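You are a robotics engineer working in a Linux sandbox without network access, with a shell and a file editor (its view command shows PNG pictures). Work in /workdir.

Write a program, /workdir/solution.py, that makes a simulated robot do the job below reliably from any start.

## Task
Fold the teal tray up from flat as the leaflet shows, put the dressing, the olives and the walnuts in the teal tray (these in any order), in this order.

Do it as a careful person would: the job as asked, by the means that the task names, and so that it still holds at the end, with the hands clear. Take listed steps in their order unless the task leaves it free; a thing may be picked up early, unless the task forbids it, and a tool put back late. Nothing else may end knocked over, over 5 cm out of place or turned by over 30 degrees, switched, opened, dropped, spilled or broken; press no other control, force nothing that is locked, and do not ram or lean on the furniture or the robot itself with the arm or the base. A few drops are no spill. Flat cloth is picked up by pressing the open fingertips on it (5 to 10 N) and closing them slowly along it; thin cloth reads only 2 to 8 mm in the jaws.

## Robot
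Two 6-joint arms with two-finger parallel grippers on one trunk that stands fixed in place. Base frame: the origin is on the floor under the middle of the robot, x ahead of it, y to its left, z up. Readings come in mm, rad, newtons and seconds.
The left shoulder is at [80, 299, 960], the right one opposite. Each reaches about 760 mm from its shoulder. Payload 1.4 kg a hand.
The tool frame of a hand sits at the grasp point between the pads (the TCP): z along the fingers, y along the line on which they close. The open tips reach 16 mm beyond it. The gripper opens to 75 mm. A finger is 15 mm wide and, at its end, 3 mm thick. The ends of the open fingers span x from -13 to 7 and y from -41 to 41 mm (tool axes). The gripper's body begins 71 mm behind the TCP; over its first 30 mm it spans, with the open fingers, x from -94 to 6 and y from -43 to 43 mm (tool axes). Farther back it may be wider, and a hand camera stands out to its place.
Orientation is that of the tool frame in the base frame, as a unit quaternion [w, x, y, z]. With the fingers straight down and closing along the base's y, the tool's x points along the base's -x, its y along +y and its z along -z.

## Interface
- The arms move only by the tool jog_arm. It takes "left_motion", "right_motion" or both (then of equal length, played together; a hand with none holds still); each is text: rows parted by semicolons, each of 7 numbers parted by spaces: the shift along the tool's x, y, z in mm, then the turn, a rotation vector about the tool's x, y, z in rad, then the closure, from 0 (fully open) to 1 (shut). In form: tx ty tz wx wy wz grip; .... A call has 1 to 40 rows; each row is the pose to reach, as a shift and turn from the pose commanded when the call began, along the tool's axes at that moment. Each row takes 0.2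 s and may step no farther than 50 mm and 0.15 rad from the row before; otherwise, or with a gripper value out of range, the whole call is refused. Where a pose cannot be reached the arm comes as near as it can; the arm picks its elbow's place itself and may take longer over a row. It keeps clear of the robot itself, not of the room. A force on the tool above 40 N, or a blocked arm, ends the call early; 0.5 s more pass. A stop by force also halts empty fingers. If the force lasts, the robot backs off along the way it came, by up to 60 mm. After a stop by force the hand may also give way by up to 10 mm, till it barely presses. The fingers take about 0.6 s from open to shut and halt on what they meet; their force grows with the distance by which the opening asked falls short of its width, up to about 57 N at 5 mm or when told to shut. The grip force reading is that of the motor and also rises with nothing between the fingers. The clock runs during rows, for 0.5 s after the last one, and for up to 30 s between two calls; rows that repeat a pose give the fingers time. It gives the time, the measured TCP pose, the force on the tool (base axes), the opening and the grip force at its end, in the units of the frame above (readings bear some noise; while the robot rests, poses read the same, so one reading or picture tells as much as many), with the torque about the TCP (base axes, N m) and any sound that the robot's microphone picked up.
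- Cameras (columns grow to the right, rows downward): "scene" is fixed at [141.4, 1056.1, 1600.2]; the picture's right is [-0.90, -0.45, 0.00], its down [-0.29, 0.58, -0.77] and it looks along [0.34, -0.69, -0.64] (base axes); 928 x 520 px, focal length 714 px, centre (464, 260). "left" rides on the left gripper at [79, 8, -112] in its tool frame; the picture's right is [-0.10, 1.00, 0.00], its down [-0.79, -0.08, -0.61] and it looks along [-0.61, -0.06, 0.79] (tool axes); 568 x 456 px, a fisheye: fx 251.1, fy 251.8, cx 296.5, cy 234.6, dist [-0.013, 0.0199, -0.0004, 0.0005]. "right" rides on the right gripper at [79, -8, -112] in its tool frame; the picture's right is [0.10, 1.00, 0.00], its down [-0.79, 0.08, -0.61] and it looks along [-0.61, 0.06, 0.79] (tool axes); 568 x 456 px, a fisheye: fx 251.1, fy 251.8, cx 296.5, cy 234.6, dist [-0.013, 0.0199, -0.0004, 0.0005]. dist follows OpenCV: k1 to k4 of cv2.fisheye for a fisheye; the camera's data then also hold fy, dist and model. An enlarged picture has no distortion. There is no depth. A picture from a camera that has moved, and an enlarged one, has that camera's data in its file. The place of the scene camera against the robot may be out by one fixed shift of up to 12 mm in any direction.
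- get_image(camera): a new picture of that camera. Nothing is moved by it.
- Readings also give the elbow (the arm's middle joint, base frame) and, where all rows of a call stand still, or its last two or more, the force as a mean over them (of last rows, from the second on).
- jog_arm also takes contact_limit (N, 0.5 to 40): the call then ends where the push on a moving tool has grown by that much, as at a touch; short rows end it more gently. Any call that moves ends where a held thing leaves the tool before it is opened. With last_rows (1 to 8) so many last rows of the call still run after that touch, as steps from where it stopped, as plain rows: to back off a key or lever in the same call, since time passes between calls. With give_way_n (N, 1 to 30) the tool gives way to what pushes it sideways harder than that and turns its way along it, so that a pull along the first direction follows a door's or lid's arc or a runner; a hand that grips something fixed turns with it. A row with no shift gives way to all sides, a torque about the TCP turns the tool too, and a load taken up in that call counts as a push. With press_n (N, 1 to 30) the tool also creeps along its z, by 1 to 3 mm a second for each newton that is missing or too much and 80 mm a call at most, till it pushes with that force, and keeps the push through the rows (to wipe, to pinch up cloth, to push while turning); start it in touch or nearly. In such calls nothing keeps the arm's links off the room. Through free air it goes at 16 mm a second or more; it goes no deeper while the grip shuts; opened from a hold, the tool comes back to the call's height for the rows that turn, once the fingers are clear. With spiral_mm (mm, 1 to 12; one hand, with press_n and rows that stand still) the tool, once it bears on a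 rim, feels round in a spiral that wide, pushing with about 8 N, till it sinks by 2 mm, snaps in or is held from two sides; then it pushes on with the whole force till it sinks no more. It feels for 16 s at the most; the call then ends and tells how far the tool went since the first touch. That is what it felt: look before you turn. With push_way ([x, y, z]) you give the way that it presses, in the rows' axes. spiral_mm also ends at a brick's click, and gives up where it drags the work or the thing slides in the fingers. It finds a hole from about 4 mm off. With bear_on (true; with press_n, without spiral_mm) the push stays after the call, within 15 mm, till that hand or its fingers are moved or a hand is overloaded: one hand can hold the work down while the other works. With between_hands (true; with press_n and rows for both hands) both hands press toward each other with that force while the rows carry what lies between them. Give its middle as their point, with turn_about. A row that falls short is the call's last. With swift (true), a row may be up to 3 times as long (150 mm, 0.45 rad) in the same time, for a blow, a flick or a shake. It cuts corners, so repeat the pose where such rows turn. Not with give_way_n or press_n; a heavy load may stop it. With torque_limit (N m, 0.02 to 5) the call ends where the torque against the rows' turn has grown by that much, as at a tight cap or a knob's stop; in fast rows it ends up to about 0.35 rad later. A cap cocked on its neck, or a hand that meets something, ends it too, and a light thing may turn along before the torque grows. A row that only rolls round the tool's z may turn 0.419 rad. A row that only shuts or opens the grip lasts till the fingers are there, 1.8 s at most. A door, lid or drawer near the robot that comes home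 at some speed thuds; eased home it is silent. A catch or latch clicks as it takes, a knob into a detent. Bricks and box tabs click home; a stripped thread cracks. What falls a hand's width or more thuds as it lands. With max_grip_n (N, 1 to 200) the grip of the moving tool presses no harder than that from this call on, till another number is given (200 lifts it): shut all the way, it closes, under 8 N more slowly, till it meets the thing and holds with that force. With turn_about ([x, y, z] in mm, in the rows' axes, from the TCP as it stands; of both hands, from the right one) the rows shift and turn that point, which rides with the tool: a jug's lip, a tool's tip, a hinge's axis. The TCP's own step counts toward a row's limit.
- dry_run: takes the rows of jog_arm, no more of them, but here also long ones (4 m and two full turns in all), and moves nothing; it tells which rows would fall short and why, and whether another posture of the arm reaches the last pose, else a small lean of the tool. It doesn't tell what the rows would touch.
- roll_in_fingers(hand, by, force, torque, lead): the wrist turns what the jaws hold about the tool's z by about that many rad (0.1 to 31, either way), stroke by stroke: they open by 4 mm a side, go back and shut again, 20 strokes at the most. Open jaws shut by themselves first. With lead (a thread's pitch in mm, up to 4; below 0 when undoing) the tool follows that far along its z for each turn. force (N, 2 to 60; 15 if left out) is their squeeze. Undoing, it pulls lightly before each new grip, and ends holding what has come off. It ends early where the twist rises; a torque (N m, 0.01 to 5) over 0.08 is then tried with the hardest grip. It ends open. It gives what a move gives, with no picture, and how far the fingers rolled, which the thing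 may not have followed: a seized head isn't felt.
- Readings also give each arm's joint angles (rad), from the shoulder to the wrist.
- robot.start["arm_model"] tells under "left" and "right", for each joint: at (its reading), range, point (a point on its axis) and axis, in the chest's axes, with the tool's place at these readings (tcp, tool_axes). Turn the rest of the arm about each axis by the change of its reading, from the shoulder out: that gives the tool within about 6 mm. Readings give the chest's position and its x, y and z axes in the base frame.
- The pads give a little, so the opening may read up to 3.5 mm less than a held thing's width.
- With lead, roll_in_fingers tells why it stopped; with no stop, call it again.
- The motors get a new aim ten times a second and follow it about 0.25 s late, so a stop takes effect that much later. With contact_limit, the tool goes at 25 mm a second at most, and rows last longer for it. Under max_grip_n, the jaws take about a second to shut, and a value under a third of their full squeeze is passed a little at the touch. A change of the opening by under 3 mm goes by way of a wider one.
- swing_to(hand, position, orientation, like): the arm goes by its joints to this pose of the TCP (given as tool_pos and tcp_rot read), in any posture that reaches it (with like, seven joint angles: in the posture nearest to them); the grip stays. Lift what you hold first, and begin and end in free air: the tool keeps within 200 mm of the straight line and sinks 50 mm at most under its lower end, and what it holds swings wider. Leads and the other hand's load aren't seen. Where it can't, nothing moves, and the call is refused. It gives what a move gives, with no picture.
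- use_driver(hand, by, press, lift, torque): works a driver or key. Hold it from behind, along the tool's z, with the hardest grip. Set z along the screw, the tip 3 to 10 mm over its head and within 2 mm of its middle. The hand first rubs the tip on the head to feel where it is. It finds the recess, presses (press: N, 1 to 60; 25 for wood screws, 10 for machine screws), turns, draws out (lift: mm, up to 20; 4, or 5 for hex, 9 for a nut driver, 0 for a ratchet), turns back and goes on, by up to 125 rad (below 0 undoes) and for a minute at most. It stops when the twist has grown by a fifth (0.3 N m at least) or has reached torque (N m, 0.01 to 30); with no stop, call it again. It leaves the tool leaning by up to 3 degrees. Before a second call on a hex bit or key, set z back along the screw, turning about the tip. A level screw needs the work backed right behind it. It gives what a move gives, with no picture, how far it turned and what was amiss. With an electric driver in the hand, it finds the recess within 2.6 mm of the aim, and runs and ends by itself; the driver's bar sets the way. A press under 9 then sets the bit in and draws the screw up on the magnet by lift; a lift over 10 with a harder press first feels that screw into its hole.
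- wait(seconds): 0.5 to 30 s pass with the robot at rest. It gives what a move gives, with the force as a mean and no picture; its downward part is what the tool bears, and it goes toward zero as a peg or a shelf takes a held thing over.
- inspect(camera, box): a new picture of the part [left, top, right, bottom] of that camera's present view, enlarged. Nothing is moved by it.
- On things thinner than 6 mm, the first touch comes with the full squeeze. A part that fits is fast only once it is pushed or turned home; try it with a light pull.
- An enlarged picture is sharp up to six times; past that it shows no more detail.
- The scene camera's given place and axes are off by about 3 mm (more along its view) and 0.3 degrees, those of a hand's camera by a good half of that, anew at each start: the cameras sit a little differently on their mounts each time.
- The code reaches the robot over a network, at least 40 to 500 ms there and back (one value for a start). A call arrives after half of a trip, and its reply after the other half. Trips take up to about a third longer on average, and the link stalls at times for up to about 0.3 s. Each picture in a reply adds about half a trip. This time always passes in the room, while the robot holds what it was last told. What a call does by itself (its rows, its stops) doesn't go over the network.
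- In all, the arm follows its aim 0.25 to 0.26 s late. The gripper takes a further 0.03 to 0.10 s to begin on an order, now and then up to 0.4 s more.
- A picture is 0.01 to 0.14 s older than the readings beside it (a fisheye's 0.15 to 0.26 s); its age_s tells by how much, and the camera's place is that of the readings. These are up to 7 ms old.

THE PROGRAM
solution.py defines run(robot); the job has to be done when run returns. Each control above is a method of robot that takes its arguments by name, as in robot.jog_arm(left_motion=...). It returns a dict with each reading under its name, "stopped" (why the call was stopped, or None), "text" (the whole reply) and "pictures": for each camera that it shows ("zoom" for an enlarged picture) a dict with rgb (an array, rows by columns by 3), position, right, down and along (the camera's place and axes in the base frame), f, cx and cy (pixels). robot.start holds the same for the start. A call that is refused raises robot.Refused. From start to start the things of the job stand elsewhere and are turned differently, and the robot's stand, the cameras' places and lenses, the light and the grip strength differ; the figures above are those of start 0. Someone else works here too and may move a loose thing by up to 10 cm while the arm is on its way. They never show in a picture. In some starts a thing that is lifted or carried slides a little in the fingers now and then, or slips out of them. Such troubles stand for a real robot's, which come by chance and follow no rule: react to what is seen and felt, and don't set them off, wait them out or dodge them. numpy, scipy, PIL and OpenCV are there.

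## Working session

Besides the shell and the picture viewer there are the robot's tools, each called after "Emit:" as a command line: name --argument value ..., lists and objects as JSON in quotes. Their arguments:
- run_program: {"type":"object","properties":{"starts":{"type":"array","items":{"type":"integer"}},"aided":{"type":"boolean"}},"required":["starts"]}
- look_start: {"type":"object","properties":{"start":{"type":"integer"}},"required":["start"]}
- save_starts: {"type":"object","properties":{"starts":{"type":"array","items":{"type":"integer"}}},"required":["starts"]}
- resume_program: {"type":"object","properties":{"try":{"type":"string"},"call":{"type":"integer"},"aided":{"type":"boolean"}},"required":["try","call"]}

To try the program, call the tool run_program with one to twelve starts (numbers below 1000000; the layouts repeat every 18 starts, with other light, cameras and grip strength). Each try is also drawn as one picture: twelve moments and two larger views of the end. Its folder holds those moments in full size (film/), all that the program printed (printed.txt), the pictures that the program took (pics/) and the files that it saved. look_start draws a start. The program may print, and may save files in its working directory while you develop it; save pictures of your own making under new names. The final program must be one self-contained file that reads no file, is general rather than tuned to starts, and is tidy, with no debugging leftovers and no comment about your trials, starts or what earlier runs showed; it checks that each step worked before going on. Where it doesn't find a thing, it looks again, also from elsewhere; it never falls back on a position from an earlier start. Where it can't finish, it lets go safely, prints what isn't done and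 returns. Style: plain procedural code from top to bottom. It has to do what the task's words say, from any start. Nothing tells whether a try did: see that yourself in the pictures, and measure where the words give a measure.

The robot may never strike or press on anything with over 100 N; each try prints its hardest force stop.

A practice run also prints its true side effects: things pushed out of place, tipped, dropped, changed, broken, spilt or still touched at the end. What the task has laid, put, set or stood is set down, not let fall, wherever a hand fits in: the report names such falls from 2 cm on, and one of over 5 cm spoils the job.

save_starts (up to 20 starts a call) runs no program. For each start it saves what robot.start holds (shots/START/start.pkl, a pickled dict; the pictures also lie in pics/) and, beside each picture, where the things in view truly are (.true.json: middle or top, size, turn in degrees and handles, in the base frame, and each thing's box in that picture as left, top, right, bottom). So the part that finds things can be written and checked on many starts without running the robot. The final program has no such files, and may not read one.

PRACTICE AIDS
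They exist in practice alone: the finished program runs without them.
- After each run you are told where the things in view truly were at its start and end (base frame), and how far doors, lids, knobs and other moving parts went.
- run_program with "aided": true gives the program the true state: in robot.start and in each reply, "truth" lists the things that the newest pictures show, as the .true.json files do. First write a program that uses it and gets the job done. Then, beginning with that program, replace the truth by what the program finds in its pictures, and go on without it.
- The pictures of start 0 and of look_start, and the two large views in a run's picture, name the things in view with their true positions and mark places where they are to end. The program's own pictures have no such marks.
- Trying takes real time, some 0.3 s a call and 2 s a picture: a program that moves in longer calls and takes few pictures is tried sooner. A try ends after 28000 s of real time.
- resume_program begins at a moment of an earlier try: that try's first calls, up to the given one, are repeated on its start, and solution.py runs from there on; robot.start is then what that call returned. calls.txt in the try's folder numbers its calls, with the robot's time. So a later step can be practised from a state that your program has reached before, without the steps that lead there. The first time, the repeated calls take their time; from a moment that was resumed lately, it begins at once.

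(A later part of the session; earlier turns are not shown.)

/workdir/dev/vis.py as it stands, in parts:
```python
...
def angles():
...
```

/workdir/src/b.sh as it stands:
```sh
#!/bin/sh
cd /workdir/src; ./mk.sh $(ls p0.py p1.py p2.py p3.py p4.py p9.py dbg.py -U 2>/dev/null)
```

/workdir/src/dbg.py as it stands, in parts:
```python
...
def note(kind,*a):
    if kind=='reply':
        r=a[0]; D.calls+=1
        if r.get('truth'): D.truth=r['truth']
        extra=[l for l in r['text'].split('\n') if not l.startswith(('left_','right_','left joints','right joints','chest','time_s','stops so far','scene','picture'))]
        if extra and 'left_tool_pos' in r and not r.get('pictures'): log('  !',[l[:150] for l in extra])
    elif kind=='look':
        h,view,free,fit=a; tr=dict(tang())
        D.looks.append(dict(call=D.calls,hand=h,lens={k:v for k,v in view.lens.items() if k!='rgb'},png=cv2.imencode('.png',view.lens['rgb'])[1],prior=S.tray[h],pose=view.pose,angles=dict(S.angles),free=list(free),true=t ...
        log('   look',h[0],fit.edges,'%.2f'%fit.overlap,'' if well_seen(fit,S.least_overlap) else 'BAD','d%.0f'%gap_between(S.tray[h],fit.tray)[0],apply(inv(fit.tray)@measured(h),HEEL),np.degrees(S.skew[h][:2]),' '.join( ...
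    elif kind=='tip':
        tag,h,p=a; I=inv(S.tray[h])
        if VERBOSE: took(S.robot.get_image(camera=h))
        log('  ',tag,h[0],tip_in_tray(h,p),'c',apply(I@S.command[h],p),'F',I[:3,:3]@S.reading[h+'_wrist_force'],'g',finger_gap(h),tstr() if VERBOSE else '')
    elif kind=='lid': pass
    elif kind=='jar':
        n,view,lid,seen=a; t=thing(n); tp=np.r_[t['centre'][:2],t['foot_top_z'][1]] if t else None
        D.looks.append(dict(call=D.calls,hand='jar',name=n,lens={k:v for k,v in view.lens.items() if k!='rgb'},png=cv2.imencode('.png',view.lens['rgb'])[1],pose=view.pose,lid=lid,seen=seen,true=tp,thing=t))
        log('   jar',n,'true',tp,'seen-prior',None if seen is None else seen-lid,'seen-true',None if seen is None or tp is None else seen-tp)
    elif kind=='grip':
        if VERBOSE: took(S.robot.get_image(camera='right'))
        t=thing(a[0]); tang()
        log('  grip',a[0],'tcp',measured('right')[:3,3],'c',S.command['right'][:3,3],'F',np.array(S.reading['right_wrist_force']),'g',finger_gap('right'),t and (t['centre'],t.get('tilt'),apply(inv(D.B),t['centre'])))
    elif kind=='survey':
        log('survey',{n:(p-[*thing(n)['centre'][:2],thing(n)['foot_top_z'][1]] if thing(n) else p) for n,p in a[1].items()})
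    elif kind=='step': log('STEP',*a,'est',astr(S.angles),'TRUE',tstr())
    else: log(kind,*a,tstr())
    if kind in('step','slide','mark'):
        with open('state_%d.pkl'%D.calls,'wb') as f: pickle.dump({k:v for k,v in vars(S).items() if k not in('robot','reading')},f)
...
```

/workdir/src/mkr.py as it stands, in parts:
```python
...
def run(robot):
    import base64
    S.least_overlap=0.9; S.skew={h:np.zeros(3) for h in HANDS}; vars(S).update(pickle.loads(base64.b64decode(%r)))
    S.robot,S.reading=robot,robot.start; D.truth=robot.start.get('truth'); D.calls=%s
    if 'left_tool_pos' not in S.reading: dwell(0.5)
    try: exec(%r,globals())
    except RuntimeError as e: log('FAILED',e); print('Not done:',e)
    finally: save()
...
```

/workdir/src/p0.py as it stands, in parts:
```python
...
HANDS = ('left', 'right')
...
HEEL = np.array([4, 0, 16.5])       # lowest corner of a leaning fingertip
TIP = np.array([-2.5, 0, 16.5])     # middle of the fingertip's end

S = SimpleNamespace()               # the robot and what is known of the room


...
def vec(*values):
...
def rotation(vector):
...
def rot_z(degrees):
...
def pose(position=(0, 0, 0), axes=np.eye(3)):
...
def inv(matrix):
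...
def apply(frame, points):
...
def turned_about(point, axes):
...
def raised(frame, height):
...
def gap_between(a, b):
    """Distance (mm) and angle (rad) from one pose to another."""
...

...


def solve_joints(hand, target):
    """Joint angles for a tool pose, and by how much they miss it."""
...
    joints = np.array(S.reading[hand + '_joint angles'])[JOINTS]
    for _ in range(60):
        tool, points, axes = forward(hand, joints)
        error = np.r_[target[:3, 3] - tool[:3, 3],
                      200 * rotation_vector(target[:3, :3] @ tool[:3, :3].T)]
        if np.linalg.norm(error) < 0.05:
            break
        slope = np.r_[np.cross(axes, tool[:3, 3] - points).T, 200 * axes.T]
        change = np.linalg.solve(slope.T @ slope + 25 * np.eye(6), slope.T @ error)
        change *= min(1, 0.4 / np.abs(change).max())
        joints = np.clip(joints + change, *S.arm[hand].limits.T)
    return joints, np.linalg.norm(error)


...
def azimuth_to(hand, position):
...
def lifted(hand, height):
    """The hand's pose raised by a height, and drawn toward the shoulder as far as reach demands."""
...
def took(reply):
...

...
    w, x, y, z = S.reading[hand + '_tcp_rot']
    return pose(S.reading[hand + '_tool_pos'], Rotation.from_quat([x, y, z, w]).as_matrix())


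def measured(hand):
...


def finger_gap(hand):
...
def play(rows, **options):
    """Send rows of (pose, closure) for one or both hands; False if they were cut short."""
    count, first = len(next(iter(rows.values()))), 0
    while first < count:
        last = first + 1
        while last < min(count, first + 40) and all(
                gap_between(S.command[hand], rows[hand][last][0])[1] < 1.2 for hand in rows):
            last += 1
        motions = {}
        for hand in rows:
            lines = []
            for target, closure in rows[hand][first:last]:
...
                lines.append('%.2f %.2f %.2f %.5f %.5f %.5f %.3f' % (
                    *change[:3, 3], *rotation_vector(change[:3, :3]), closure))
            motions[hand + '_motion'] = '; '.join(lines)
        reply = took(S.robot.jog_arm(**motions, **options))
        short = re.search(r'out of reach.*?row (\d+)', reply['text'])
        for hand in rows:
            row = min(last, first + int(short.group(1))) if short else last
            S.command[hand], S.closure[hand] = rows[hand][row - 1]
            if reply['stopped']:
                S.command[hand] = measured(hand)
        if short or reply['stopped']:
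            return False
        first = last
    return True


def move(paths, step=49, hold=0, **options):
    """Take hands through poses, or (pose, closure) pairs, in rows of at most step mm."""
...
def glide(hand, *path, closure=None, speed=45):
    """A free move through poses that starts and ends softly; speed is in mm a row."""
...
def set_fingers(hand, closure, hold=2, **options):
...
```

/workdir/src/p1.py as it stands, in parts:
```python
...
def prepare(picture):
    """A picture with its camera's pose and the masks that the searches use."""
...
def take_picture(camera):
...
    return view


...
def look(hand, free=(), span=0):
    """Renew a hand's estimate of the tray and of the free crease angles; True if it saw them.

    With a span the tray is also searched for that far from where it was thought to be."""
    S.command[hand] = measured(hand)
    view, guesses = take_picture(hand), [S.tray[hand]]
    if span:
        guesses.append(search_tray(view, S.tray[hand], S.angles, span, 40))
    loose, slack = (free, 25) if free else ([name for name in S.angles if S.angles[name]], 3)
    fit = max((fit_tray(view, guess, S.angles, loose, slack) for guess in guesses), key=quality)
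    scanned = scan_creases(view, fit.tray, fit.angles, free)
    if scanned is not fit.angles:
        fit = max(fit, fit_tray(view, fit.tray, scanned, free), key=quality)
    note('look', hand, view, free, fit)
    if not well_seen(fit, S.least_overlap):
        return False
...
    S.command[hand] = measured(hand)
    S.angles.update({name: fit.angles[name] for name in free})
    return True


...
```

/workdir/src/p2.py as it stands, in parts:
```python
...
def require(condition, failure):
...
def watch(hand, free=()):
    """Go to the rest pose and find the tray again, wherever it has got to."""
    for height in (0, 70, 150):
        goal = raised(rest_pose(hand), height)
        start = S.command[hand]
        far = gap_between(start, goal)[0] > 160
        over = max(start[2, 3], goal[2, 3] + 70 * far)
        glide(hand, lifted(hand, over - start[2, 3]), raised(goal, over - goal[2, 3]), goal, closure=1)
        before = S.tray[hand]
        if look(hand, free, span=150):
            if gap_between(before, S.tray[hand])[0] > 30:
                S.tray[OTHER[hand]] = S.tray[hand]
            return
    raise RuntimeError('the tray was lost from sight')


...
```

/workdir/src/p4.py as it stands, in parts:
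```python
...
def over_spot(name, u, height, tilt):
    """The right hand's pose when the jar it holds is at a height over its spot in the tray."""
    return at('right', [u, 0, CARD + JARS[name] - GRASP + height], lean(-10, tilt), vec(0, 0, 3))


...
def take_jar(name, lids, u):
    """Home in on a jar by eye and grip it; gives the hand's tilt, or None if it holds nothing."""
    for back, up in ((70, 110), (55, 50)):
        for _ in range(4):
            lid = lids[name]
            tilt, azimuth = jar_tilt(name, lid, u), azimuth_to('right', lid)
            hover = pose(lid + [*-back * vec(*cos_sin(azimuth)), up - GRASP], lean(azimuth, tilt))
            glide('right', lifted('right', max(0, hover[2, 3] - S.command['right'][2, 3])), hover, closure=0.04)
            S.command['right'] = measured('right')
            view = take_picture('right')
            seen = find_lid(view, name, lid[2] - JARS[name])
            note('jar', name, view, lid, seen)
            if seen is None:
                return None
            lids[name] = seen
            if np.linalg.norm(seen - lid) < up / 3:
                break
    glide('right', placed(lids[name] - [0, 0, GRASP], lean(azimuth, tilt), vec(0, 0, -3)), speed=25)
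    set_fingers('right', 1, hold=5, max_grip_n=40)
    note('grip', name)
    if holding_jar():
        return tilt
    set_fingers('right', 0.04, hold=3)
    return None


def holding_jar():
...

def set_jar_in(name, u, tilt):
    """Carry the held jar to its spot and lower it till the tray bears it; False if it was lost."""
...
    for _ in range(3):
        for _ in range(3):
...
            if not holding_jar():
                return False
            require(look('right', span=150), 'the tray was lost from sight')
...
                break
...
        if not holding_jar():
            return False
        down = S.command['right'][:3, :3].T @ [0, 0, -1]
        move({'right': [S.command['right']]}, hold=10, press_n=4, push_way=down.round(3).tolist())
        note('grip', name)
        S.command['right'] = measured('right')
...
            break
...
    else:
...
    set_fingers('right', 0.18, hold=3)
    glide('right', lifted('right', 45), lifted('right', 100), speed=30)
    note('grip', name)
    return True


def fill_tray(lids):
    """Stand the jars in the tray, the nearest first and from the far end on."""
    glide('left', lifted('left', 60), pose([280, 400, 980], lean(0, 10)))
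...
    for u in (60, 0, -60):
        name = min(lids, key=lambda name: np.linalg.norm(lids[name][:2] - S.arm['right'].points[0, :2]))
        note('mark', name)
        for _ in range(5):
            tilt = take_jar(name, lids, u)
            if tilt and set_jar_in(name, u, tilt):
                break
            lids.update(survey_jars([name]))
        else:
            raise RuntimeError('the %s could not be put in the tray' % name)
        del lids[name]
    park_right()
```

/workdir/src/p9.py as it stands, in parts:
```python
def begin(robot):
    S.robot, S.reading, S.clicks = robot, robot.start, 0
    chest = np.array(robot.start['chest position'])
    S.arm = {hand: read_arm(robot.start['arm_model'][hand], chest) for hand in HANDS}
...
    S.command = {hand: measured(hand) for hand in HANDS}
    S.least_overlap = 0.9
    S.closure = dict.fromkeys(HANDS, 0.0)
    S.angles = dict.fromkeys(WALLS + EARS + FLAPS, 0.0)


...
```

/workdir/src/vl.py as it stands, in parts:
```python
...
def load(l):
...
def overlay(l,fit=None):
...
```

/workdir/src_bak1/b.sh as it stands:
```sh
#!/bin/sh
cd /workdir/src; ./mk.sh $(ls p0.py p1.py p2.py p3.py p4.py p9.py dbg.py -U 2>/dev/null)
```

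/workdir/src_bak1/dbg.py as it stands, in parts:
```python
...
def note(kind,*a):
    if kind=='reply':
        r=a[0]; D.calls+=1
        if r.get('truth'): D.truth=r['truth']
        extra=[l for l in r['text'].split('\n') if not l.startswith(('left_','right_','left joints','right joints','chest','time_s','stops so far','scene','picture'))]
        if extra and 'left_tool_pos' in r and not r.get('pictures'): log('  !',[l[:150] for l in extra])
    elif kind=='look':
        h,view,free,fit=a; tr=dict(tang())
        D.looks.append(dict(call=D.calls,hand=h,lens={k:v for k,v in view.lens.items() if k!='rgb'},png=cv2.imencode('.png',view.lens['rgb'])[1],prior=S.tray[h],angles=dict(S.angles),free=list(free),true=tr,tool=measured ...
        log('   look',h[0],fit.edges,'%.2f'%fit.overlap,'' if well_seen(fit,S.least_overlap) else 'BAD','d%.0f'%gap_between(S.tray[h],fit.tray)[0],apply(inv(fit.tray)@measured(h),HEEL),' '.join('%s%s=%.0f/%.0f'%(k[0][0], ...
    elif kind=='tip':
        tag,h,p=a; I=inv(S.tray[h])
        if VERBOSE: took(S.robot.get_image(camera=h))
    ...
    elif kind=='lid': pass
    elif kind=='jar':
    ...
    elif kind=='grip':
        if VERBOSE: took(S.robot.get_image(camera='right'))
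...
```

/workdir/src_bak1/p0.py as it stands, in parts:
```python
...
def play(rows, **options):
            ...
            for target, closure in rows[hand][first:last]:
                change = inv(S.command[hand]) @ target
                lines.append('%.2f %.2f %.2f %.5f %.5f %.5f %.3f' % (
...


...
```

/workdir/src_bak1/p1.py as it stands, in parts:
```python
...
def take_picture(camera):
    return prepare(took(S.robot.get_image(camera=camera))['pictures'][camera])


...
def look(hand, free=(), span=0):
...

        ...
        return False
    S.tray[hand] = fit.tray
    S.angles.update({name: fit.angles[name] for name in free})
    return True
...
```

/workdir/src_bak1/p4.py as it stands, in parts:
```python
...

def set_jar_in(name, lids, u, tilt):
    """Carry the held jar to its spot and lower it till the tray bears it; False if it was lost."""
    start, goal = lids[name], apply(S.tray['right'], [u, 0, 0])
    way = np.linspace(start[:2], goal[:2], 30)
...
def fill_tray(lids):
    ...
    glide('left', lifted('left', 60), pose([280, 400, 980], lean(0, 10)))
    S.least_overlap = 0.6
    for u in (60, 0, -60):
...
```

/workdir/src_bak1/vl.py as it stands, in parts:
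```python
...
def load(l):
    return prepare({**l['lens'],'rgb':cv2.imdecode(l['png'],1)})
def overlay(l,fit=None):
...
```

```bash
cd /workdir/src; cp -r /workdir/src /workdir/src_bak1; python3 - <<'E'
p=open('p0.py').read()
p=p.replace('''def solve_joints(hand, target):
    """Joint angles for a tool pose, and by how much they miss it."""
''','''def trued(hand, tool, sign=1):
    """A tool pose as read, turned about its tip by what the hand was seen to be askew; or back."""
    tip = apply(tool, TIP)
    return turned_about(tip, rotation(sign * rot_z(azimuth_to(hand, tip)) @ S.skew[hand])) @ tool


def solve_joints(hand, target):
    """Joint angles for a tool pose, and by how much they miss it."""
    target = trued(hand, target, -1)
''')
p=p.replace('''def measured(hand):
    w, x, y, z = S.reading[hand + '_tcp_rot']
    return pose(S.reading[hand + '_tool_pos'], Rotation.from_quat([x, y, z, w]).as_matrix())
''','''def as_read(hand):
    w, x, y, z = S.reading[hand + '_tcp_rot']
    return pose(S.reading[hand + '_tool_pos'], Rotation.from_quat([x, y, z, w]).as_matrix())


def measured(hand):
    return trued(hand, as_read(hand))
''')
p=p.replace("change = inv(S.command[hand]) @ target","change = inv(trued(hand, S.command[hand], -1)) @ trued(hand, target, -1)")
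open('p0.py','w').write(p)
p=open('p1.py').read()
p=p.replace('''    return prepare(took(S.robot.get_image(camera=camera))['pictures'][camera])
''','''    view = prepare(took(S.robot.get_image(camera=camera))['pictures'][camera])
    if camera in HANDS:
        view.pose = measured(camera) @ inv(as_read(camera)) @ view.pose
    return view
''')
p=p.replace('''    S.tray[hand] = fit.tray
    S.angles.update''','''    tip, tilt = apply(measured(hand), TIP), np.cross(fit.tray[:3, 2], [0, 0, 1])
    S.skew[hand] = S.skew[hand] + rot_z(-azimuth_to(hand, tip)) @ tilt
    S.tray[hand] = turned_about(tip, rotation(tilt)) @ fit.tray
    S.command[hand] = measured(hand)
    S.angles.update''')
open('p1.py','w').write(p)
p=open('p9.py').read()
p=p.replace("    S.command =","    S.skew = {hand: np.zeros(3) for hand in HANDS}\n    S.command =")
open('p9.py','w').write(p)
p=open('mkr.py').read()
p=p.replace("S.least_overlap=0.9;","S.least_overlap=0.9; S.skew={h:np.zeros(3) for h in HANDS};")
open('mkr.py','w').write(p)
p=open('dbg.py').read()
p=p.replace("prior=S.tray[h],","prior=S.tray[h],pose=view.pose,").replace("lid=lid,seen=seen","pose=view.pose,lid=lid,seen=seen")
p=p.replace("apply(inv(fit.tray)@measured(h),HEEL),' '","apply(inv(fit.tray)@measured(h),HEEL),np.degrees(S.skew[h][:2]),' '")
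open('dbg.py','w').write(p)
p=open('vl.py').read()
p=p.replace("    return prepare({**l['lens'],'rgb':cv2.imdecode(l['png'],1)})","    v=prepare({**l['lens'],'rgb':cv2.imdecode(l['png'],1)}); v.pose=l.get('pose',v.pose); return v")
open('vl.py','w').write(p)
p=open('p4.py').read()
a=p.index("    start, goal = lids[name]"); b=p.index("def fill_tray")
p=p[:a]+'''    glide('right', lifted('right', 110), speed=30)
    for _ in range(3):
        for _ in range(3):
            before = S.tray['right']
            glide('right', over_spot(name, -75, 110, tilt), speed=35)
            if not holding_jar():
                return False
            require(look('right', span=150), 'the tray was lost from sight')
            if gap_between(before, S.tray['right'])[0] < 30:
                break
        glide('right', over_spot(name, u, 70, tilt), over_spot(name, u, 12, tilt), speed=25)
        if not holding_jar():
            return False
        down = S.command['right'][:3, :3].T @ [0, 0, -1]
        move({'right': [S.command['right']]}, hold=10, press_n=4, push_way=down.round(3).tolist())
        note('grip', name)
        S.command['right'] = measured('right')
        if (S.command['right'] - over_spot(name, u, 0, tilt))[2, 3] < 25:
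            break
        glide('right', lifted('right', 50))
    else:
        raise RuntimeError('the %s found no room in the tray' % name)
    set_fingers('right', 0.18, hold=3)
    glide('right', lifted('right', 45), lifted('right', 100), speed=30)
    note('grip', name)
    return True


'''+p[b:]
p=p.replace("S.least_overlap = 0.6","S.least_overlap = 0.45").replace("set_jar_in(name, lids, u, tilt)","set_jar_in(name, u, tilt)")
open('p4.py','w').write(p)
E
./mkr.py 062_start2 463 "
lids={n:vec(*p,TABLE+BOARD+JARS[n])+[8,18,-3] for n,p in dict(dressing=(659,-130),olives=(667,-209),walnuts=(675,-289)).items()}
fill_tray(lids)
"
```

```text
(no output)
```

Emit:
resume_program --try "062_start2" --call 463 --aided true

```text
start 2: the program ran to its end; ended at 808 s after 52 calls; force stops 0; side effects: none; picture: runs/064_start2/film.png
truly, at the start (base frame, mm): teal tray middle [413.0, 118.0, 741.0], turned -82.0 degrees; dressing middle [659.0, -130.0, 796.0], turned -46.0 degrees; teal tray inside top [417.0, 118.0, 742.0], turned -82.0 degrees; olives middle [667.0, -209.0, 790.0], turned -38.0 degrees; walnuts middle [675.0, -289.0, 783.0], turned -30.0 degrees; teal tray front wall middle [347.0, 109.0, 741.0], turned to -0.0 degrees (shut 90.0, open 0.0); teal tray left front ear middle [332.0, 230.0, 741.0], turned to 0.0 degrees (shut 90.0, open 0.0); teal tray right front ear middle [365.0, -12.0, 741.0], turned to 0.0 degrees (shut 90.0, open 0.0); teal tray left outer wall middle [396.0, 244.0, 741.0], turned to 0.0 degrees (shut 90.0, open 0.0); teal tray right outer wall middle [431.0, -8.0, 741.0], turned to 0.0 degrees (shut 90.0, open 0.0); teal tray left wall top middle [393.0, 267.0, 741.0], turned to -0.0 degrees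 (shut 90.0, open 0.0); teal tray right wall top middle [434.0, -31.0, 741.0], turned to -0.0 degrees (shut 90.0, open 0.0); teal tray back wall middle [480.0, 127.0, 741.0], turned to -0.0 degrees (shut 90.0, open 0.0); teal tray left inner wall middle [390.0, 289.0, 741.0], turned to -0.0 degrees (shut 90.0, open 0.0); teal tray right inner wall middle [437.0, -53.0, 741.0], turned to -0.0 degrees (shut 90.0, open 0.0); teal tray left back ear middle [461.0, 248.0, 741.0], turned to 0.0 degrees (shut 90.0, open 0.0)
truly, at the end (base frame, mm): teal tray middle [372.0, 152.0, 741.0], turned -104.0 degrees; dressing middle [357.0, 89.0, 786.0], turned 6.0 degrees; teal tray inside top [376.0, 151.0, 742.0], turned -104.0 degrees; olives middle [369.0, 145.0, 780.0], turned 22.0 degrees; walnuts middle [374.0, 204.0, 773.0], turned 39.0 degrees; teal tray left wall top middle [397.0, 253.0, 783.0], turned to 87.0 degrees (shut 90.0, open 0.0); teal tray left outer wall middle [398.0, 255.0, 762.0], turned to 89.3 degrees (shut 90.0, open 0.0); teal tray left inner wall middle [396.0, 250.0, 763.0], turned to 92.0 degrees (shut 90.0, open 0.0); teal tray right wall top middle [347.0, 52.0, 783.0], turned to 86.8 degrees (shut 90.0, open 0.0); teal tray right outer wall middle [347.0, 49.0, 762.0], turned to 89.3 degrees (shut 90.0, open 0.0); teal tray right inner wall middle [348.0, 54.0, 763.0], turned to 92.2 degrees (shut 90.0, open 0.0); teal tray right back ear middle [374.0, 45.0, 761.0], turned to 89.3 degrees (shut 90.0, open 0.0); teal tray front wall middle [327.0, 163.0, 762.0], turned to 88.9 degrees (shut 90.0, open 0.0); teal tray right front ear middle [321.0, 58.0, 761.0], turned to 89.3 degrees (shut 90.0, open 0.0); teal tray back wall middle [417.0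, 141.0, 762.0], turned to 88.8 degrees (shut 90.0, open 0.0); prep board middle [667.0, -209.0, 746.0], turned 6.0 degrees
truly, parts that move: teal tray front wall turns from 90 (shut) to 0 (open) degrees: -0 at the start, -0 to 89.8 on the way, 88.9 at the end; teal tray left front ear turns from 90 (shut) to 0 (open) degrees: 0 at the start, 0 to 89.3 on the way, 89.3 at the end; teal tray right front ear turns from 90 (shut) to 0 (open) degrees: 0 at the start, 0 to 89.3 on the way, 89.3 at the end; teal tray left outer wall turns from 90 (shut) to 0 (open) degrees: 0 at the start, 0 to 89.3 on the way, 89.3 at the end; teal tray right outer wall turns from 90 (shut) to 0 (open) degrees: 0 at the start, 0 to 89.3 on the way, 89.3 at the end; teal tray left wall top turns from 90 (shut) to 0 (open) degrees: -0 at the start, -0 to 87 on the way, 87 at the end; teal tray right wall top turns from 90 (shut) to 0 (open) degrees: -0 at the start, -0 to 86.8 on the way, 86.8 at the end; teal tray back wall turns from 90 (shut) to 0 (open) degrees: -0 at the start, -0 to 88.8 on the way, 88.8 at the end
```

```bash
cd /workdir; cut -c1-250 runs/064_start2/log.txt
```

```text
465 718s mark walnuts (374 150 y76 t0) W 89 90 |? 89 o89 t87 i92 |89 89 o89 t87 i92
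468 724s    jar walnuts true [ 675. -289.  814.] seen-prior [  5. -19.   5.] seen-true [13. -1.  2.]
470 726s    jar walnuts true [ 675. -289.  814.] seen-prior [-5.  0.  1.] seen-true [ 8. -1.  4.]
473 730s   grip walnuts tcp [ 682. -290.  791.] c [ 684. -290.  795.] F [ 4.  0. -0.] g 46.6 ([674.0, -288.0, 783.0], 0, array([-352., -397.,   43.]))
476 738s    look r 118 0.90  d5 [-72.   5. 140.] [0. 0.] 
479 745s   grip walnuts tcp [381. 218. 788.] c [379. 215. 808.] F [-2. -2.  4.] g 46.6 ([380.0, 201.0, 774.0], 3, array([50.,  7., 34.]))
482 749s   grip walnuts tcp [380. 219. 884.] c [381. 218. 888.] F [ 1. -0. -0.] g 61.6 ([374.0, 204.0, 773.0], 0, array([51., 11., 33.]))
482 749s mark olives (372 152 y76 t0) W 89 89 |89 89 o89 t87 i92 |89 89 o89 t87 i92
484 754s    jar olives true [ 667. -209.  828.] seen-prior [ -2. -17.   2.] seen-true [ 6.  1. -1.]
486 756s    jar olives true [ 667. -209.  828.] seen-prior [0. 1. 2.] seen-true [6. 1. 1.]
489 760s   grip olives tcp [ 676. -207.  808.] c [ 675. -208.  807.] F [ 4. -1.  2.] g 46.7 ([667.0, -209.0, 790.0], 0, array([-279., -374.,   50.]))
492 768s    look r 121 0.83  d3 [-74.  -3. 150.] [-1.  4.] 
495 774s   grip olives tcp [369. 163. 802.] c [366. 158. 822.] F [-2. -4.  4.] g 46.7 ([368.0, 146.0, 780.0], 2, array([-7.,  2., 40.]))
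498 778s   grip olives tcp [370. 163. 899.] c [369. 163. 902.] F [ 0. -0. -2.] g 61.7 ([369.0, 145.0, 780.0], 0, array([-8.,  1., 40.]))
498 778s mark dressing (372 152 y76 t0) W 89 89 |89 89 o89 t87 i92 |89 89 o89 t87 i92
500 782s    jar dressing true [ 659. -130.  840.] seen-prior [  0. -15.   3.] seen-true [ 8.  3. -0.]
502 784s    jar dressing true [ 659. -130.  840.] seen-prior [-0.  1.  2.] seen-true [8. 4. 2.]
505 789s   grip dressing tcp [ 668. -130.  820.] c [ 669. -126.  819.] F [1. 0. 1.] g 46.9 ([659.0, -131.0, 796.0], 0, array([-205., -347.,   56.]))
508 796s    look r 121 0.58  d1 [-76.   0. 163.] [-0.  4.] 
511 801s   grip dressing tcp [358. 105. 813.] c [354.  99. 835.] F [-0. -2.  3.] g 46.9 ([357.0, 90.0, 786.0], 1, array([-64.,  -0.,  46.]))
514 805s   grip dressing tcp [358. 104. 910.] c [358. 105. 913.] F [ 0.  0. -1.] g 61.9 ([357.0, 89.0, 786.0], 0, array([-65.,  -1.,  46.]))
```

View /workdir/runs/064_start2/film.png

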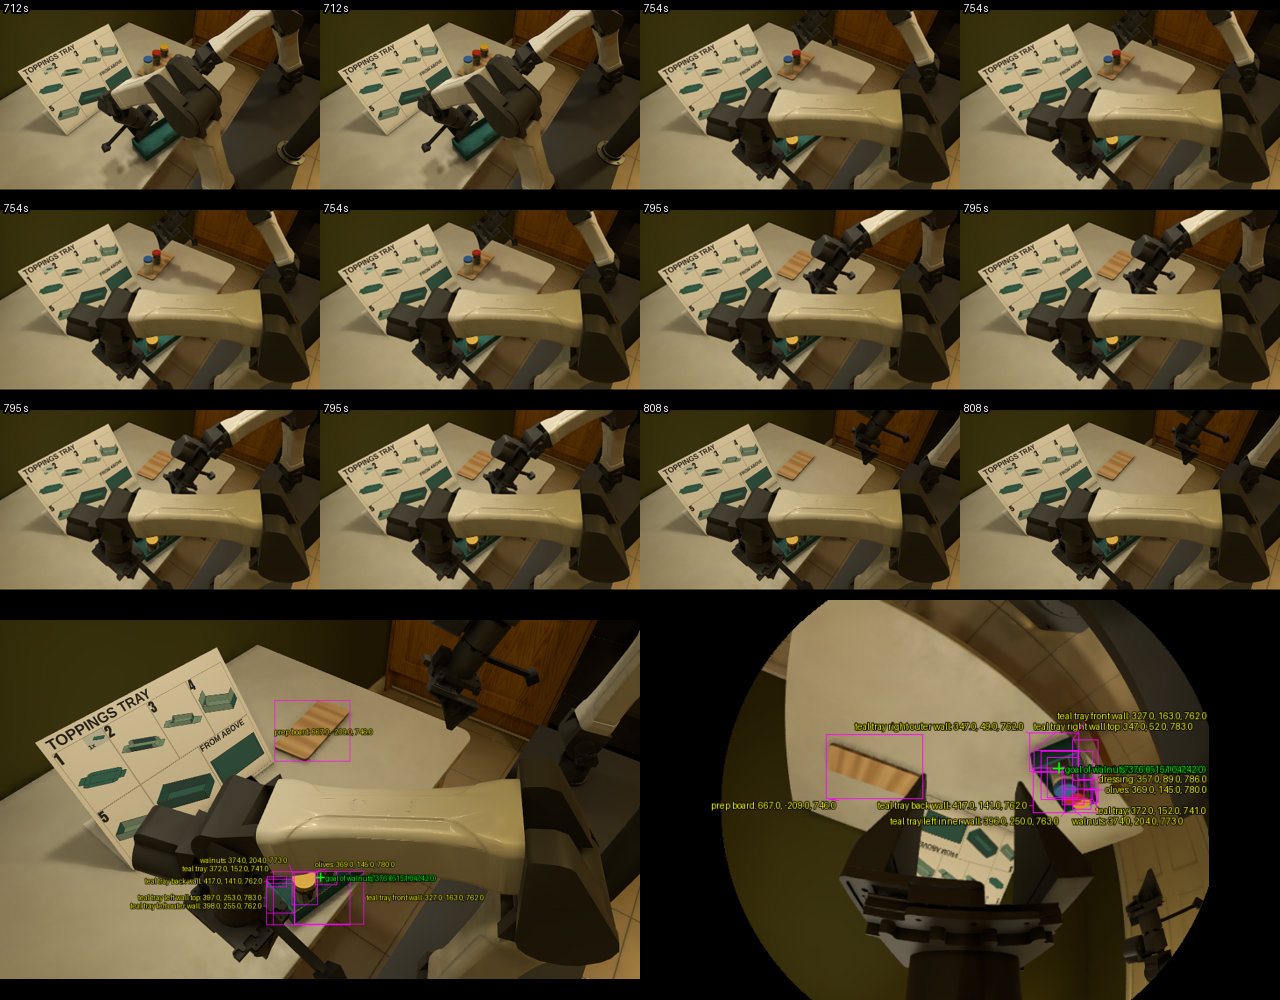

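```bash
cd /workdir/src; ./b.sh
```

```text
(no output)
```

```bash
cd /workdir/src; python3 - <<'E'
p=open('p4.py').read()
p=p.replace("vec(0, 0, 3))","HOLD)").replace("vec(0, 0, -3))","HOLD)")
open('p4.py','w').write(p)
p=open('p0.py').read()
p=p.replace("\nS = SimpleNamespace()","HOLD = np.array([0, 0, -3.0])       # where a held jar's axis passes between the pads\n\nS = SimpleNamespace()")
open('p0.py','w').write(p)
p=open('p2.py').read()
a=p.index("        start = S.command[hand]\n        far"); b=p.index("        before = S.tray[hand]\n        if look(hand, free")
p=p[:a]+'''        over = raised(goal, 70 * (gap_between(S.command[hand], goal)[0] > 160))
        glide(hand, lifted(hand, max(0, (over - S.command[hand])[2, 3])), over, goal, closure=1)
'''+p[b:]
open('p2.py','w').write(p)
E
./b.sh
```

```text
(no output)
```

Emit:
run_program --starts '[0,5,15,10]' --aided true

```text
start 0: the program ran to its end; ended at 799 s after 482 calls; force stops 0; side effects: none; picture: runs/065_start0/film.png
truly, at the start (base frame, mm): teal tray middle [541.0, 275.0, 741.0], turned -98.0 degrees; dressing middle [450.0, -109.0, 796.0], turned 48.0 degrees; teal tray inside top [545.0, 275.0, 742.0], turned -98.0 degrees; olives middle [528.0, -95.0, 790.0], turned 56.0 degrees; walnuts middle [607.0, -81.0, 783.0], turned 64.0 degrees; teal tray front wall middle [475.0, 285.0, 741.0], turned to -0.0 degrees (shut 90.0, open 0.0); teal tray right front ear middle [460.0, 163.0, 741.0], turned to 0.0 degrees (shut 90.0, open 0.0); teal tray left front ear middle [494.0, 406.0, 741.0], turned to 0.0 degrees (shut 90.0, open 0.0); teal tray right outer wall middle [524.0, 150.0, 741.0], turned to 0.0 degrees (shut 90.0, open 0.0); teal tray right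 wall top middle [521.0, 127.0, 741.0], turned to -0.0 degrees (shut 90.0, open 0.0); teal tray right inner wall middle [518.0, 104.0, 741.0], turned to -0.0 degrees (shut 90.0, open 0.0); teal tray left outer wall middle [559.0, 401.0, 741.0], turned to 0.0 degrees (shut 90.0, open 0.0); teal tray left wall top middle [562.0, 424.0, 741.0], turned to -0.0 degrees (shut 90.0, open 0.0); teal tray back wall middle [608.0, 266.0, 741.0], turned to -0.0 degrees (shut 90.0, open 0.0); teal tray left inner wall middle [565.0, 447.0, 741.0], turned to -0.0 degrees (shut 90.0, open 0.0); teal tray right back ear middle [589.0, 145.0, 741.0], turned to 0.0 degrees (shut 90.0, open 0.0)
truly, at the end (base frame, mm): teal tray middle [427.0, 176.0, 741.0], turned -105.0 degrees; dressing middle [441.0, 230.0, 786.0], turned 89.0 degrees; teal tray inside top [431.0, 175.0, 742.0], turned -105.0 degrees; olives middle [422.0, 172.0, 780.0], turned 101.0 degrees; walnuts middle [409.0, 116.0, 773.0], turned 111.0 degrees; teal tray left wall top middle [454.0, 276.0, 783.0], turned to 86.9 degrees (shut 90.0, open 0.0); teal tray left outer wall middle [454.0, 279.0, 762.0], turned to 89.3 degrees (shut 90.0, open 0.0); teal tray left inner wall middle [453.0, 274.0, 763.0], turned to 92.1 degrees (shut 90.0, open 0.0); teal tray front wall middle [382.0, 188.0, 762.0], turned to 89.9 degrees (shut 90.0, open 0.0); teal tray right wall top middle [400.0, 76.0, 783.0], turned to 90.4 degrees (shut 90.0, open 0.0); prep board middle [528.0, -95.0, 746.0], turned 100.0 degrees; teal tray right outer wall middle [399.0, 74.0, 762.0], turned to 89.3 degrees (shut 90.0, open 0.0); teal tray right inner wall middle [401.0, 79.0, 763.0], turned to 88.6 degrees (shut 90.0, open 0.0); teal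 tray right back ear middle [426.0, 69.0, 760.0], turned to 89.4 degrees (shut 90.0, open 0.0); teal tray back wall middle [471.0, 164.0, 762.0], turned to 90.5 degrees (shut 90.0, open 0.0)
truly, parts that move: teal tray front wall turns from 90 (shut) to 0 (open) degrees: -0 at the start, -0 to 144.1 on the way, 89.9 at the end; teal tray right front ear turns from 90 (shut) to 0 (open) degrees: 0 at the start, -14 to 162.4 on the way, 89.3 at the end; teal tray left front ear turns from 90 (shut) to 0 (open) degrees: 0 at the start, -14 to 171.1 on the way, 89.3 at the end; teal tray right outer wall turns from 90 (shut) to 0 (open) degrees: 0 at the start, -0.2 to 90.7 on the way, 89.3 at the end; teal tray right wall top turns from 90 (shut) to 0 (open) degrees: -0 at the start, -0 to 101.7 on the way, 90.4 at the end; teal tray right inner wall turns from 90 (shut) to 0 (open) degrees: -0 at the start, -0 to 107.9 on the way, 88.6 at the end; teal tray left outer wall turns from 90 (shut) to 0 (open) degrees: 0 at the start, -0.2 to 90.7 on the way, 89.3 at the end; teal tray left wall top turns from 90 (shut) to 0 (open) degrees: -0 at the start, -0 to 101.5 on the way, 86.9 at the end

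start 5: the program ran to its end; ended at 875 s after 483 calls; force stops 1, the hardest at 40 N; side effects: none; picture: runs/065_start5/film.png
truly, at the start (base frame, mm): teal tray middle [330.0, 266.0, 741.0], turned 109.0 degrees; dressing middle [367.0, -253.0, 796.0], turned 149.0 degrees; teal tray inside top [326.0, 264.0, 742.0], turned 109.0 degrees; olives middle [338.0, -179.0, 790.0], turned 157.0 degrees; walnuts middle [309.0, -104.0, 783.0], turned 165.0 degrees; teal tray back wall middle [267.0, 243.0, 741.0], turned to -0.0 degrees (shut 90.0, open 0.0); prep board middle [338.0, -179.0, 746.0], turned -159.0 degrees; teal tray front wall middle [393.0, 288.0, 741.0], turned to -0.0 degrees (shut 90.0, open 0.0); teal tray left outer wall middle [372.0, 146.0, 741.0], turned to 0.0 degrees (shut 90.0, open 0.0); teal tray left back ear middle [309.0, 128.0, 741.0], turned to 0.0 degrees (shut 90.0, open 0.0); teal tray left wall top middle [380.0, 124.0, 741.0], turned to -0.0 degrees (shut 90.0, open 0.0); teal tray left front ear middle [432.0, 172.0, 741.0], turned to 0.0 degrees (shut 90.0, open 0.0); teal tray left inner wall middle [388.0, 102.0, 741.0], turned to -0.0 degrees (shut 90.0, open 0.0); teal tray right outer wall middle [288.0, 385.0, 741.0], turned to 0.0 degrees (shut 90.0, open 0.0); teal tray right back ear middle [228.0, 359.0, 741.0], turned to 0.0 degrees (shut 90.0, open 0.0); teal tray right front ear middle [351.0, 403.0, 741.0], turned to 0.0 degrees (shut 90.0, open 0.0)
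truly, at the end (base frame, mm): teal tray middle [353.0, 185.0, 741.0], turned 75.0 degrees; dressing middle [350.0, 175.0, 786.0], turned -156.0 degrees; teal tray inside top [350.0, 186.0, 742.0], turned 75.0 degrees; olives middle [366.0, 236.0, 780.0], turned -163.0 degrees; walnuts middle [335.0, 123.0, 773.0], turned -171.0 degrees; prep board middle [338.0, -179.0, 746.0], turned -159.0 degrees; teal tray right wall top middle [380.0, 285.0, 783.0], turned to 87.6 degrees (shut 90.0, open 0.0); teal tray right outer wall middle [380.0, 287.0, 762.0], turned to 89.3 degrees (shut 90.0, open 0.0); teal tray right inner wall middle [379.0, 282.0, 763.0], turned to 91.4 degrees (shut 90.0, open 0.0); teal tray back wall middle [309.0, 197.0, 762.0], turned to 90.0 degrees (shut 90.0, open 0.0); teal tray left wall top middle [327.0, 84.0, 783.0], turned to 87.5 degrees (shut 90.0, open 0.0); teal tray front wall middle [398.0, 173.0, 762.0], turned to 90.1 degrees (shut 90.0, open 0.0); teal tray left outer wall middle [326.0, 82.0, 762.0], turned to 89.3 degrees (shut 90.0, open 0.0); teal tray left front ear middle [353.0, 78.0, 760.0], turned to 89.4 degrees (shut 90.0, open 0.0); teal tray left inner wall middle [328.0, 87.0, 763.0], turned to 91.5 degrees (shut 90.0, open 0.0); tray leaflet middle [619.0, 221.0, 873.0], turned -99.0 degrees
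truly, parts that move: teal tray back wall turns from 90 (shut) to 0 (open) degrees: -0 at the start, -0.1 to 148.1 on the way, 90 at the end; teal tray front wall turns from 90 (shut) to 0 (open) degrees: -0 at the start, -0 to 144.3 on the way, 90.1 at the end; teal tray left outer wall turns from 90 (shut) to 0 (open) degrees: 0 at the start, -0.1 to 90.8 on the way, 89.3 at the end; teal tray left back ear turns from 90 (shut) to 0 (open) degrees: 0 at the start, -26.1 to 170.5 on the way, 89.4 at the end; teal tray left wall top turns from 90 (shut) to 0 (open) degrees: -0 at the start, -0 to 102.9 on the way, 87.5 at the end; teal tray left front ear turns from 90 (shut) to 0 (open) degrees: 0 at the start, -14.3 to 171.8 on the way, 89.4 at the end; teal tray left inner wall turns from 90 (shut) to 0 (open) degrees: -0 at the start, -0 to 108.1 on the way, 91.5 at the end; teal tray right outer wall turns from 90 (shut) to 0 (open) degrees: 0 at the start, 0 to 90.8 on the way, 89.3 at the end

start 15: the program ran to its end; ended at 818 s after 464 calls; force stops 0; side effects: none; picture: runs/065_start15/film.png
truly, at the start (base frame, mm): teal tray middle [482.0, 46.0, 741.0], turned -51.0 degrees; dressing middle [743.0, -198.0, 796.0], turned -138.0 degrees; teal tray inside top [485.0, 48.0, 742.0], turned -51.0 degrees; olives middle [663.0, -203.0, 790.0], turned -130.0 degrees; walnuts middle [584.0, -208.0, 783.0], turned -122.0 degrees; teal tray left front ear middle [354.0, 100.0, 741.0], turned to 0.0 degrees (shut 90.0, open 0.0); teal tray left inner wall middle [373.0, 181.0, 741.0], turned to -0.0 degrees (shut 90.0, open 0.0); teal tray left wall top middle [388.0, 163.0, 741.0], turned to -0.0 degrees (shut 90.0, open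 0.0); teal tray left outer wall middle [402.0, 145.0, 741.0], turned to 0.0 degrees (shut 90.0, open 0.0); teal tray front wall middle [429.0, 4.0, 741.0], turned to -0.0 degrees (shut 90.0, open 0.0); teal tray left back ear middle [456.0, 182.0, 741.0], turned to 0.0 degrees (shut 90.0, open 0.0); teal tray back wall middle [534.0, 88.0, 741.0], turned to -0.0 degrees (shut 90.0, open 0.0); teal tray right front ear middle [507.0, -91.0, 741.0], turned to 0.0 degrees (shut 90.0, open 0.0); teal tray right outer wall middle [561.0, -53.0, 741.0], turned to 0.0 degrees (shut 90.0, open 0.0)
truly, at the end (base frame, mm): teal tray middle [379.0, 144.0, 741.0], turned -104.0 degrees; dressing middle [368.0, 85.0, 786.0], turned -81.0 degrees; teal tray inside top [383.0, 143.0, 742.0], turned -104.0 degrees; olives middle [377.0, 138.0, 780.0], turned -74.0 degrees; walnuts middle [390.0, 193.0, 773.0], turned -66.0 degrees; teal tray left wall top middle [404.0, 244.0, 783.0], turned to 88.5 degrees (shut 90.0, open 0.0); teal tray left outer wall middle [405.0, 247.0, 762.0], turned to 89.3 degrees (shut 90.0, open 0.0); teal tray left inner wall middle [404.0, 242.0, 763.0], turned to 90.5 degrees (shut 90.0, open 0.0); teal tray right wall top middle [353.0, 43.0, 783.0], turned to 87.2 degrees (shut 90.0, open 0.0); teal tray right outer wall middle [353.0, 41.0, 762.0], turned to 89.3 degrees (shut 90.0, open 0.0); teal tray right inner wall middle [354.0, 46.0, 763.0], turned to 91.8 degrees (shut 90.0, open 0.0); teal tray right front ear middle [327.0, 50.0, 760.0], turned to 89.3 degrees (shut 90.0, open 0.0); teal tray front wall middle [334.0, 155.0, 762.0], turned to 89.8 degrees (shut 90.0, open 0.0); teal tray back wall middle [423.0, 133.0, 762.0], turned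 to 91.1 degrees (shut 90.0, open 0.0); prep board middle [663.0, -203.0, 746.0], turned -86.0 degrees
truly, parts that move: teal tray left front ear turns from 90 (shut) to 0 (open) degrees: 0 at the start, -36.2 to 166 on the way, 89.3 at the end; teal tray left inner wall turns from 90 (shut) to 0 (open) degrees: -0 at the start, -0 to 109 on the way, 90.5 at the end; teal tray left wall top turns from 90 (shut) to 0 (open) degrees: -0 at the start, -0 to 104.2 on the way, 88.5 at the end; teal tray left outer wall turns from 90 (shut) to 0 (open) degrees: 0 at the start, -0.1 to 90.7 on the way, 89.3 at the end; teal tray front wall turns from 90 (shut) to 0 (open) degrees: -0 at the start, -0.1 to 151.4 on the way, 89.8 at the end; teal tray left back ear turns from 90 (shut) to 0 (open) degrees: 0 at the start, -7.5 to 163.4 on the way, 89.4 at the end; teal tray back wall turns from 90 (shut) to 0 (open) degrees: -0 at the start, -0 to 141 on the way, 91.1 at the end; teal tray right front ear turns from 90 (shut) to 0 (open) degrees: 0 at the start, -36.2 to 167.1 on the way, 89.3 at the end

start 10: the program ran to its end; ended at 196 s after 128 calls; force stops 1, the hardest at 40 N; side effects: none; picture: runs/065_start10/film.png
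truly, at the start (base frame, mm): teal tray middle [375.0, 18.0, 741.0], turned 94.0 degrees; dressing middle [318.0, -372.0, 796.0], turned 51.0 degrees; teal tray inside top [371.0, 18.0, 742.0], turned 94.0 degrees; olives middle [396.0, -354.0, 790.0], turned 59.0 degrees; walnuts middle [474.0, -336.0, 783.0], turned 67.0 degrees; teal tray back wall middle [308.0, 14.0, 741.0], turned to -0.0 degrees (shut 90.0, open 0.0); teal tray left back ear middle [318.0, -108.0, 741.0], turned to 0.0 degrees (shut 90.0, open 0.0); teal tray right back ear middle [302.0, 136.0, 741.0], turned to 0.0 degrees (shut 90.0, open 0.0); teal tray left outer wall middle [383.0, -108.0, 741.0], turned to 0.0 degrees (shut 90.0, open 0.0); teal tray front wall middle [442.0, 23.0, 741.0], turned to -0.0 degrees (shut 90.0, open 0.0); teal tray right outer wall middle [367.0, 145.0, 741.0], turned to 0.0 degrees (shut 90.0, open 0.0); teal tray left wall top middle [385.0, -132.0, 741.0], turned to -0.0 degrees (shut 90.0, open 0.0); teal tray right wall top middle [365.0, 168.0, 741.0], turned to -0.0 degrees (shut 90.0, open 0.0); teal tray left inner wall middle [386.0, -154.0, 741.0], turned to -0.0 degrees (shut 90.0, open 0.0); teal tray left front ear middle [448.0, -100.0, 741.0], turned to 0.0 degrees (shut 90.0, open 0.0); teal tray right inner wall middle [364.0, 191.0, 741.0], turned to -0.0 degrees (shut 90.0, open 0.0)
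truly, at the end (base frame, mm): teal tray middle [351.0, 139.0, 741.0], turned 96.0 degrees; dressing middle [318.0, -372.0, 796.0], turned 51.0 degrees; teal tray inside top [347.0, 138.0, 742.0], turned 96.0 degrees; olives middle [396.0, -354.0, 790.0], turned 59.0 degrees; walnuts middle [474.0, -336.0, 783.0], turned 67.0 degrees; teal tray left outer wall middle [365.0, 13.0, 741.0], turned to 0.2 degrees (shut 90.0, open 0.0); teal tray right outer wall middle [337.0, 265.0, 741.0], turned to 0.2 degrees (shut 90.0, open 0.0); teal tray left back ear middle [300.0, 10.0, 741.0], turned to 0.2 degrees (shut 90.0, open 0.0); teal tray left wall top middle [367.0, -10.0, 741.0], turned to -0.0 degrees (shut 90.0, open 0.0); teal tray right wall top middle [334.0, 288.0, 741.0], turned to -0.0 degrees (shut 90.0, open 0.0); teal tray right back ear middle [273.0, 254.0, 741.0], turned to 0.4 degrees (shut 90.0, open 0.0); teal tray left front ear middle [429.0, 24.0, 741.0], turned to 0.4 degrees (shut 90.0, open 0.0); teal tray back wall middle [284.0, 132.0, 741.0], turned to 0.4 degrees (shut 90.0, open 0.0); teal tray right front ear middle [402.0, 268.0, 741.0], turned to 1.0 degrees (shut 90.0, open 0.0); teal tray front wall middle [418.0, 146.0, 741.0], turned to 0.2 degrees (shut 90.0, open 0.0); teal tray left inner wall middle [370.0, -33.0, 741.0], turned to -0.0 degrees (shut 90.0, open 0.0)
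truly, parts that move: teal tray back wall turns from 90 (shut) to 0 (open) degrees: -0 at the start, -0 to 0.8 on the way, 0.4 at the end; teal tray left back ear turns from 90 (shut) to 0 (open) degrees: 0 at the start, 0 to 0.3 on the way, 0.2 at the end; teal tray right back ear turns from 90 (shut) to 0 (open) degrees: 0 at the start, 0 to 0.4 on the way, 0.4 at the end; teal tray left outer wall turns from 90 (shut) to 0 (open) degrees: 0 at the start, 0 to 0.2 on the way, 0.2 at the end; teal tray front wall turns from 90 (shut) to 0 (open) degrees: -0 at the start, -0 to 0.3 on the way, 0.2 at the end; teal tray right outer wall turns from 90 (shut) to 0 (open) degrees: 0 at the start, 0 to 0.7 on the way, 0.2 at the end; teal tray left wall top turns from 90 (shut) to 0 (open) degrees: -0 at the start, -0 to -0 on the way, -0 at the end; teal tray right wall top turns from 90 (shut) to 0 (open) degrees: -0 at the start, -0 to -0 on the way, -0 at the end
Not done: the wall did not stay bent
```

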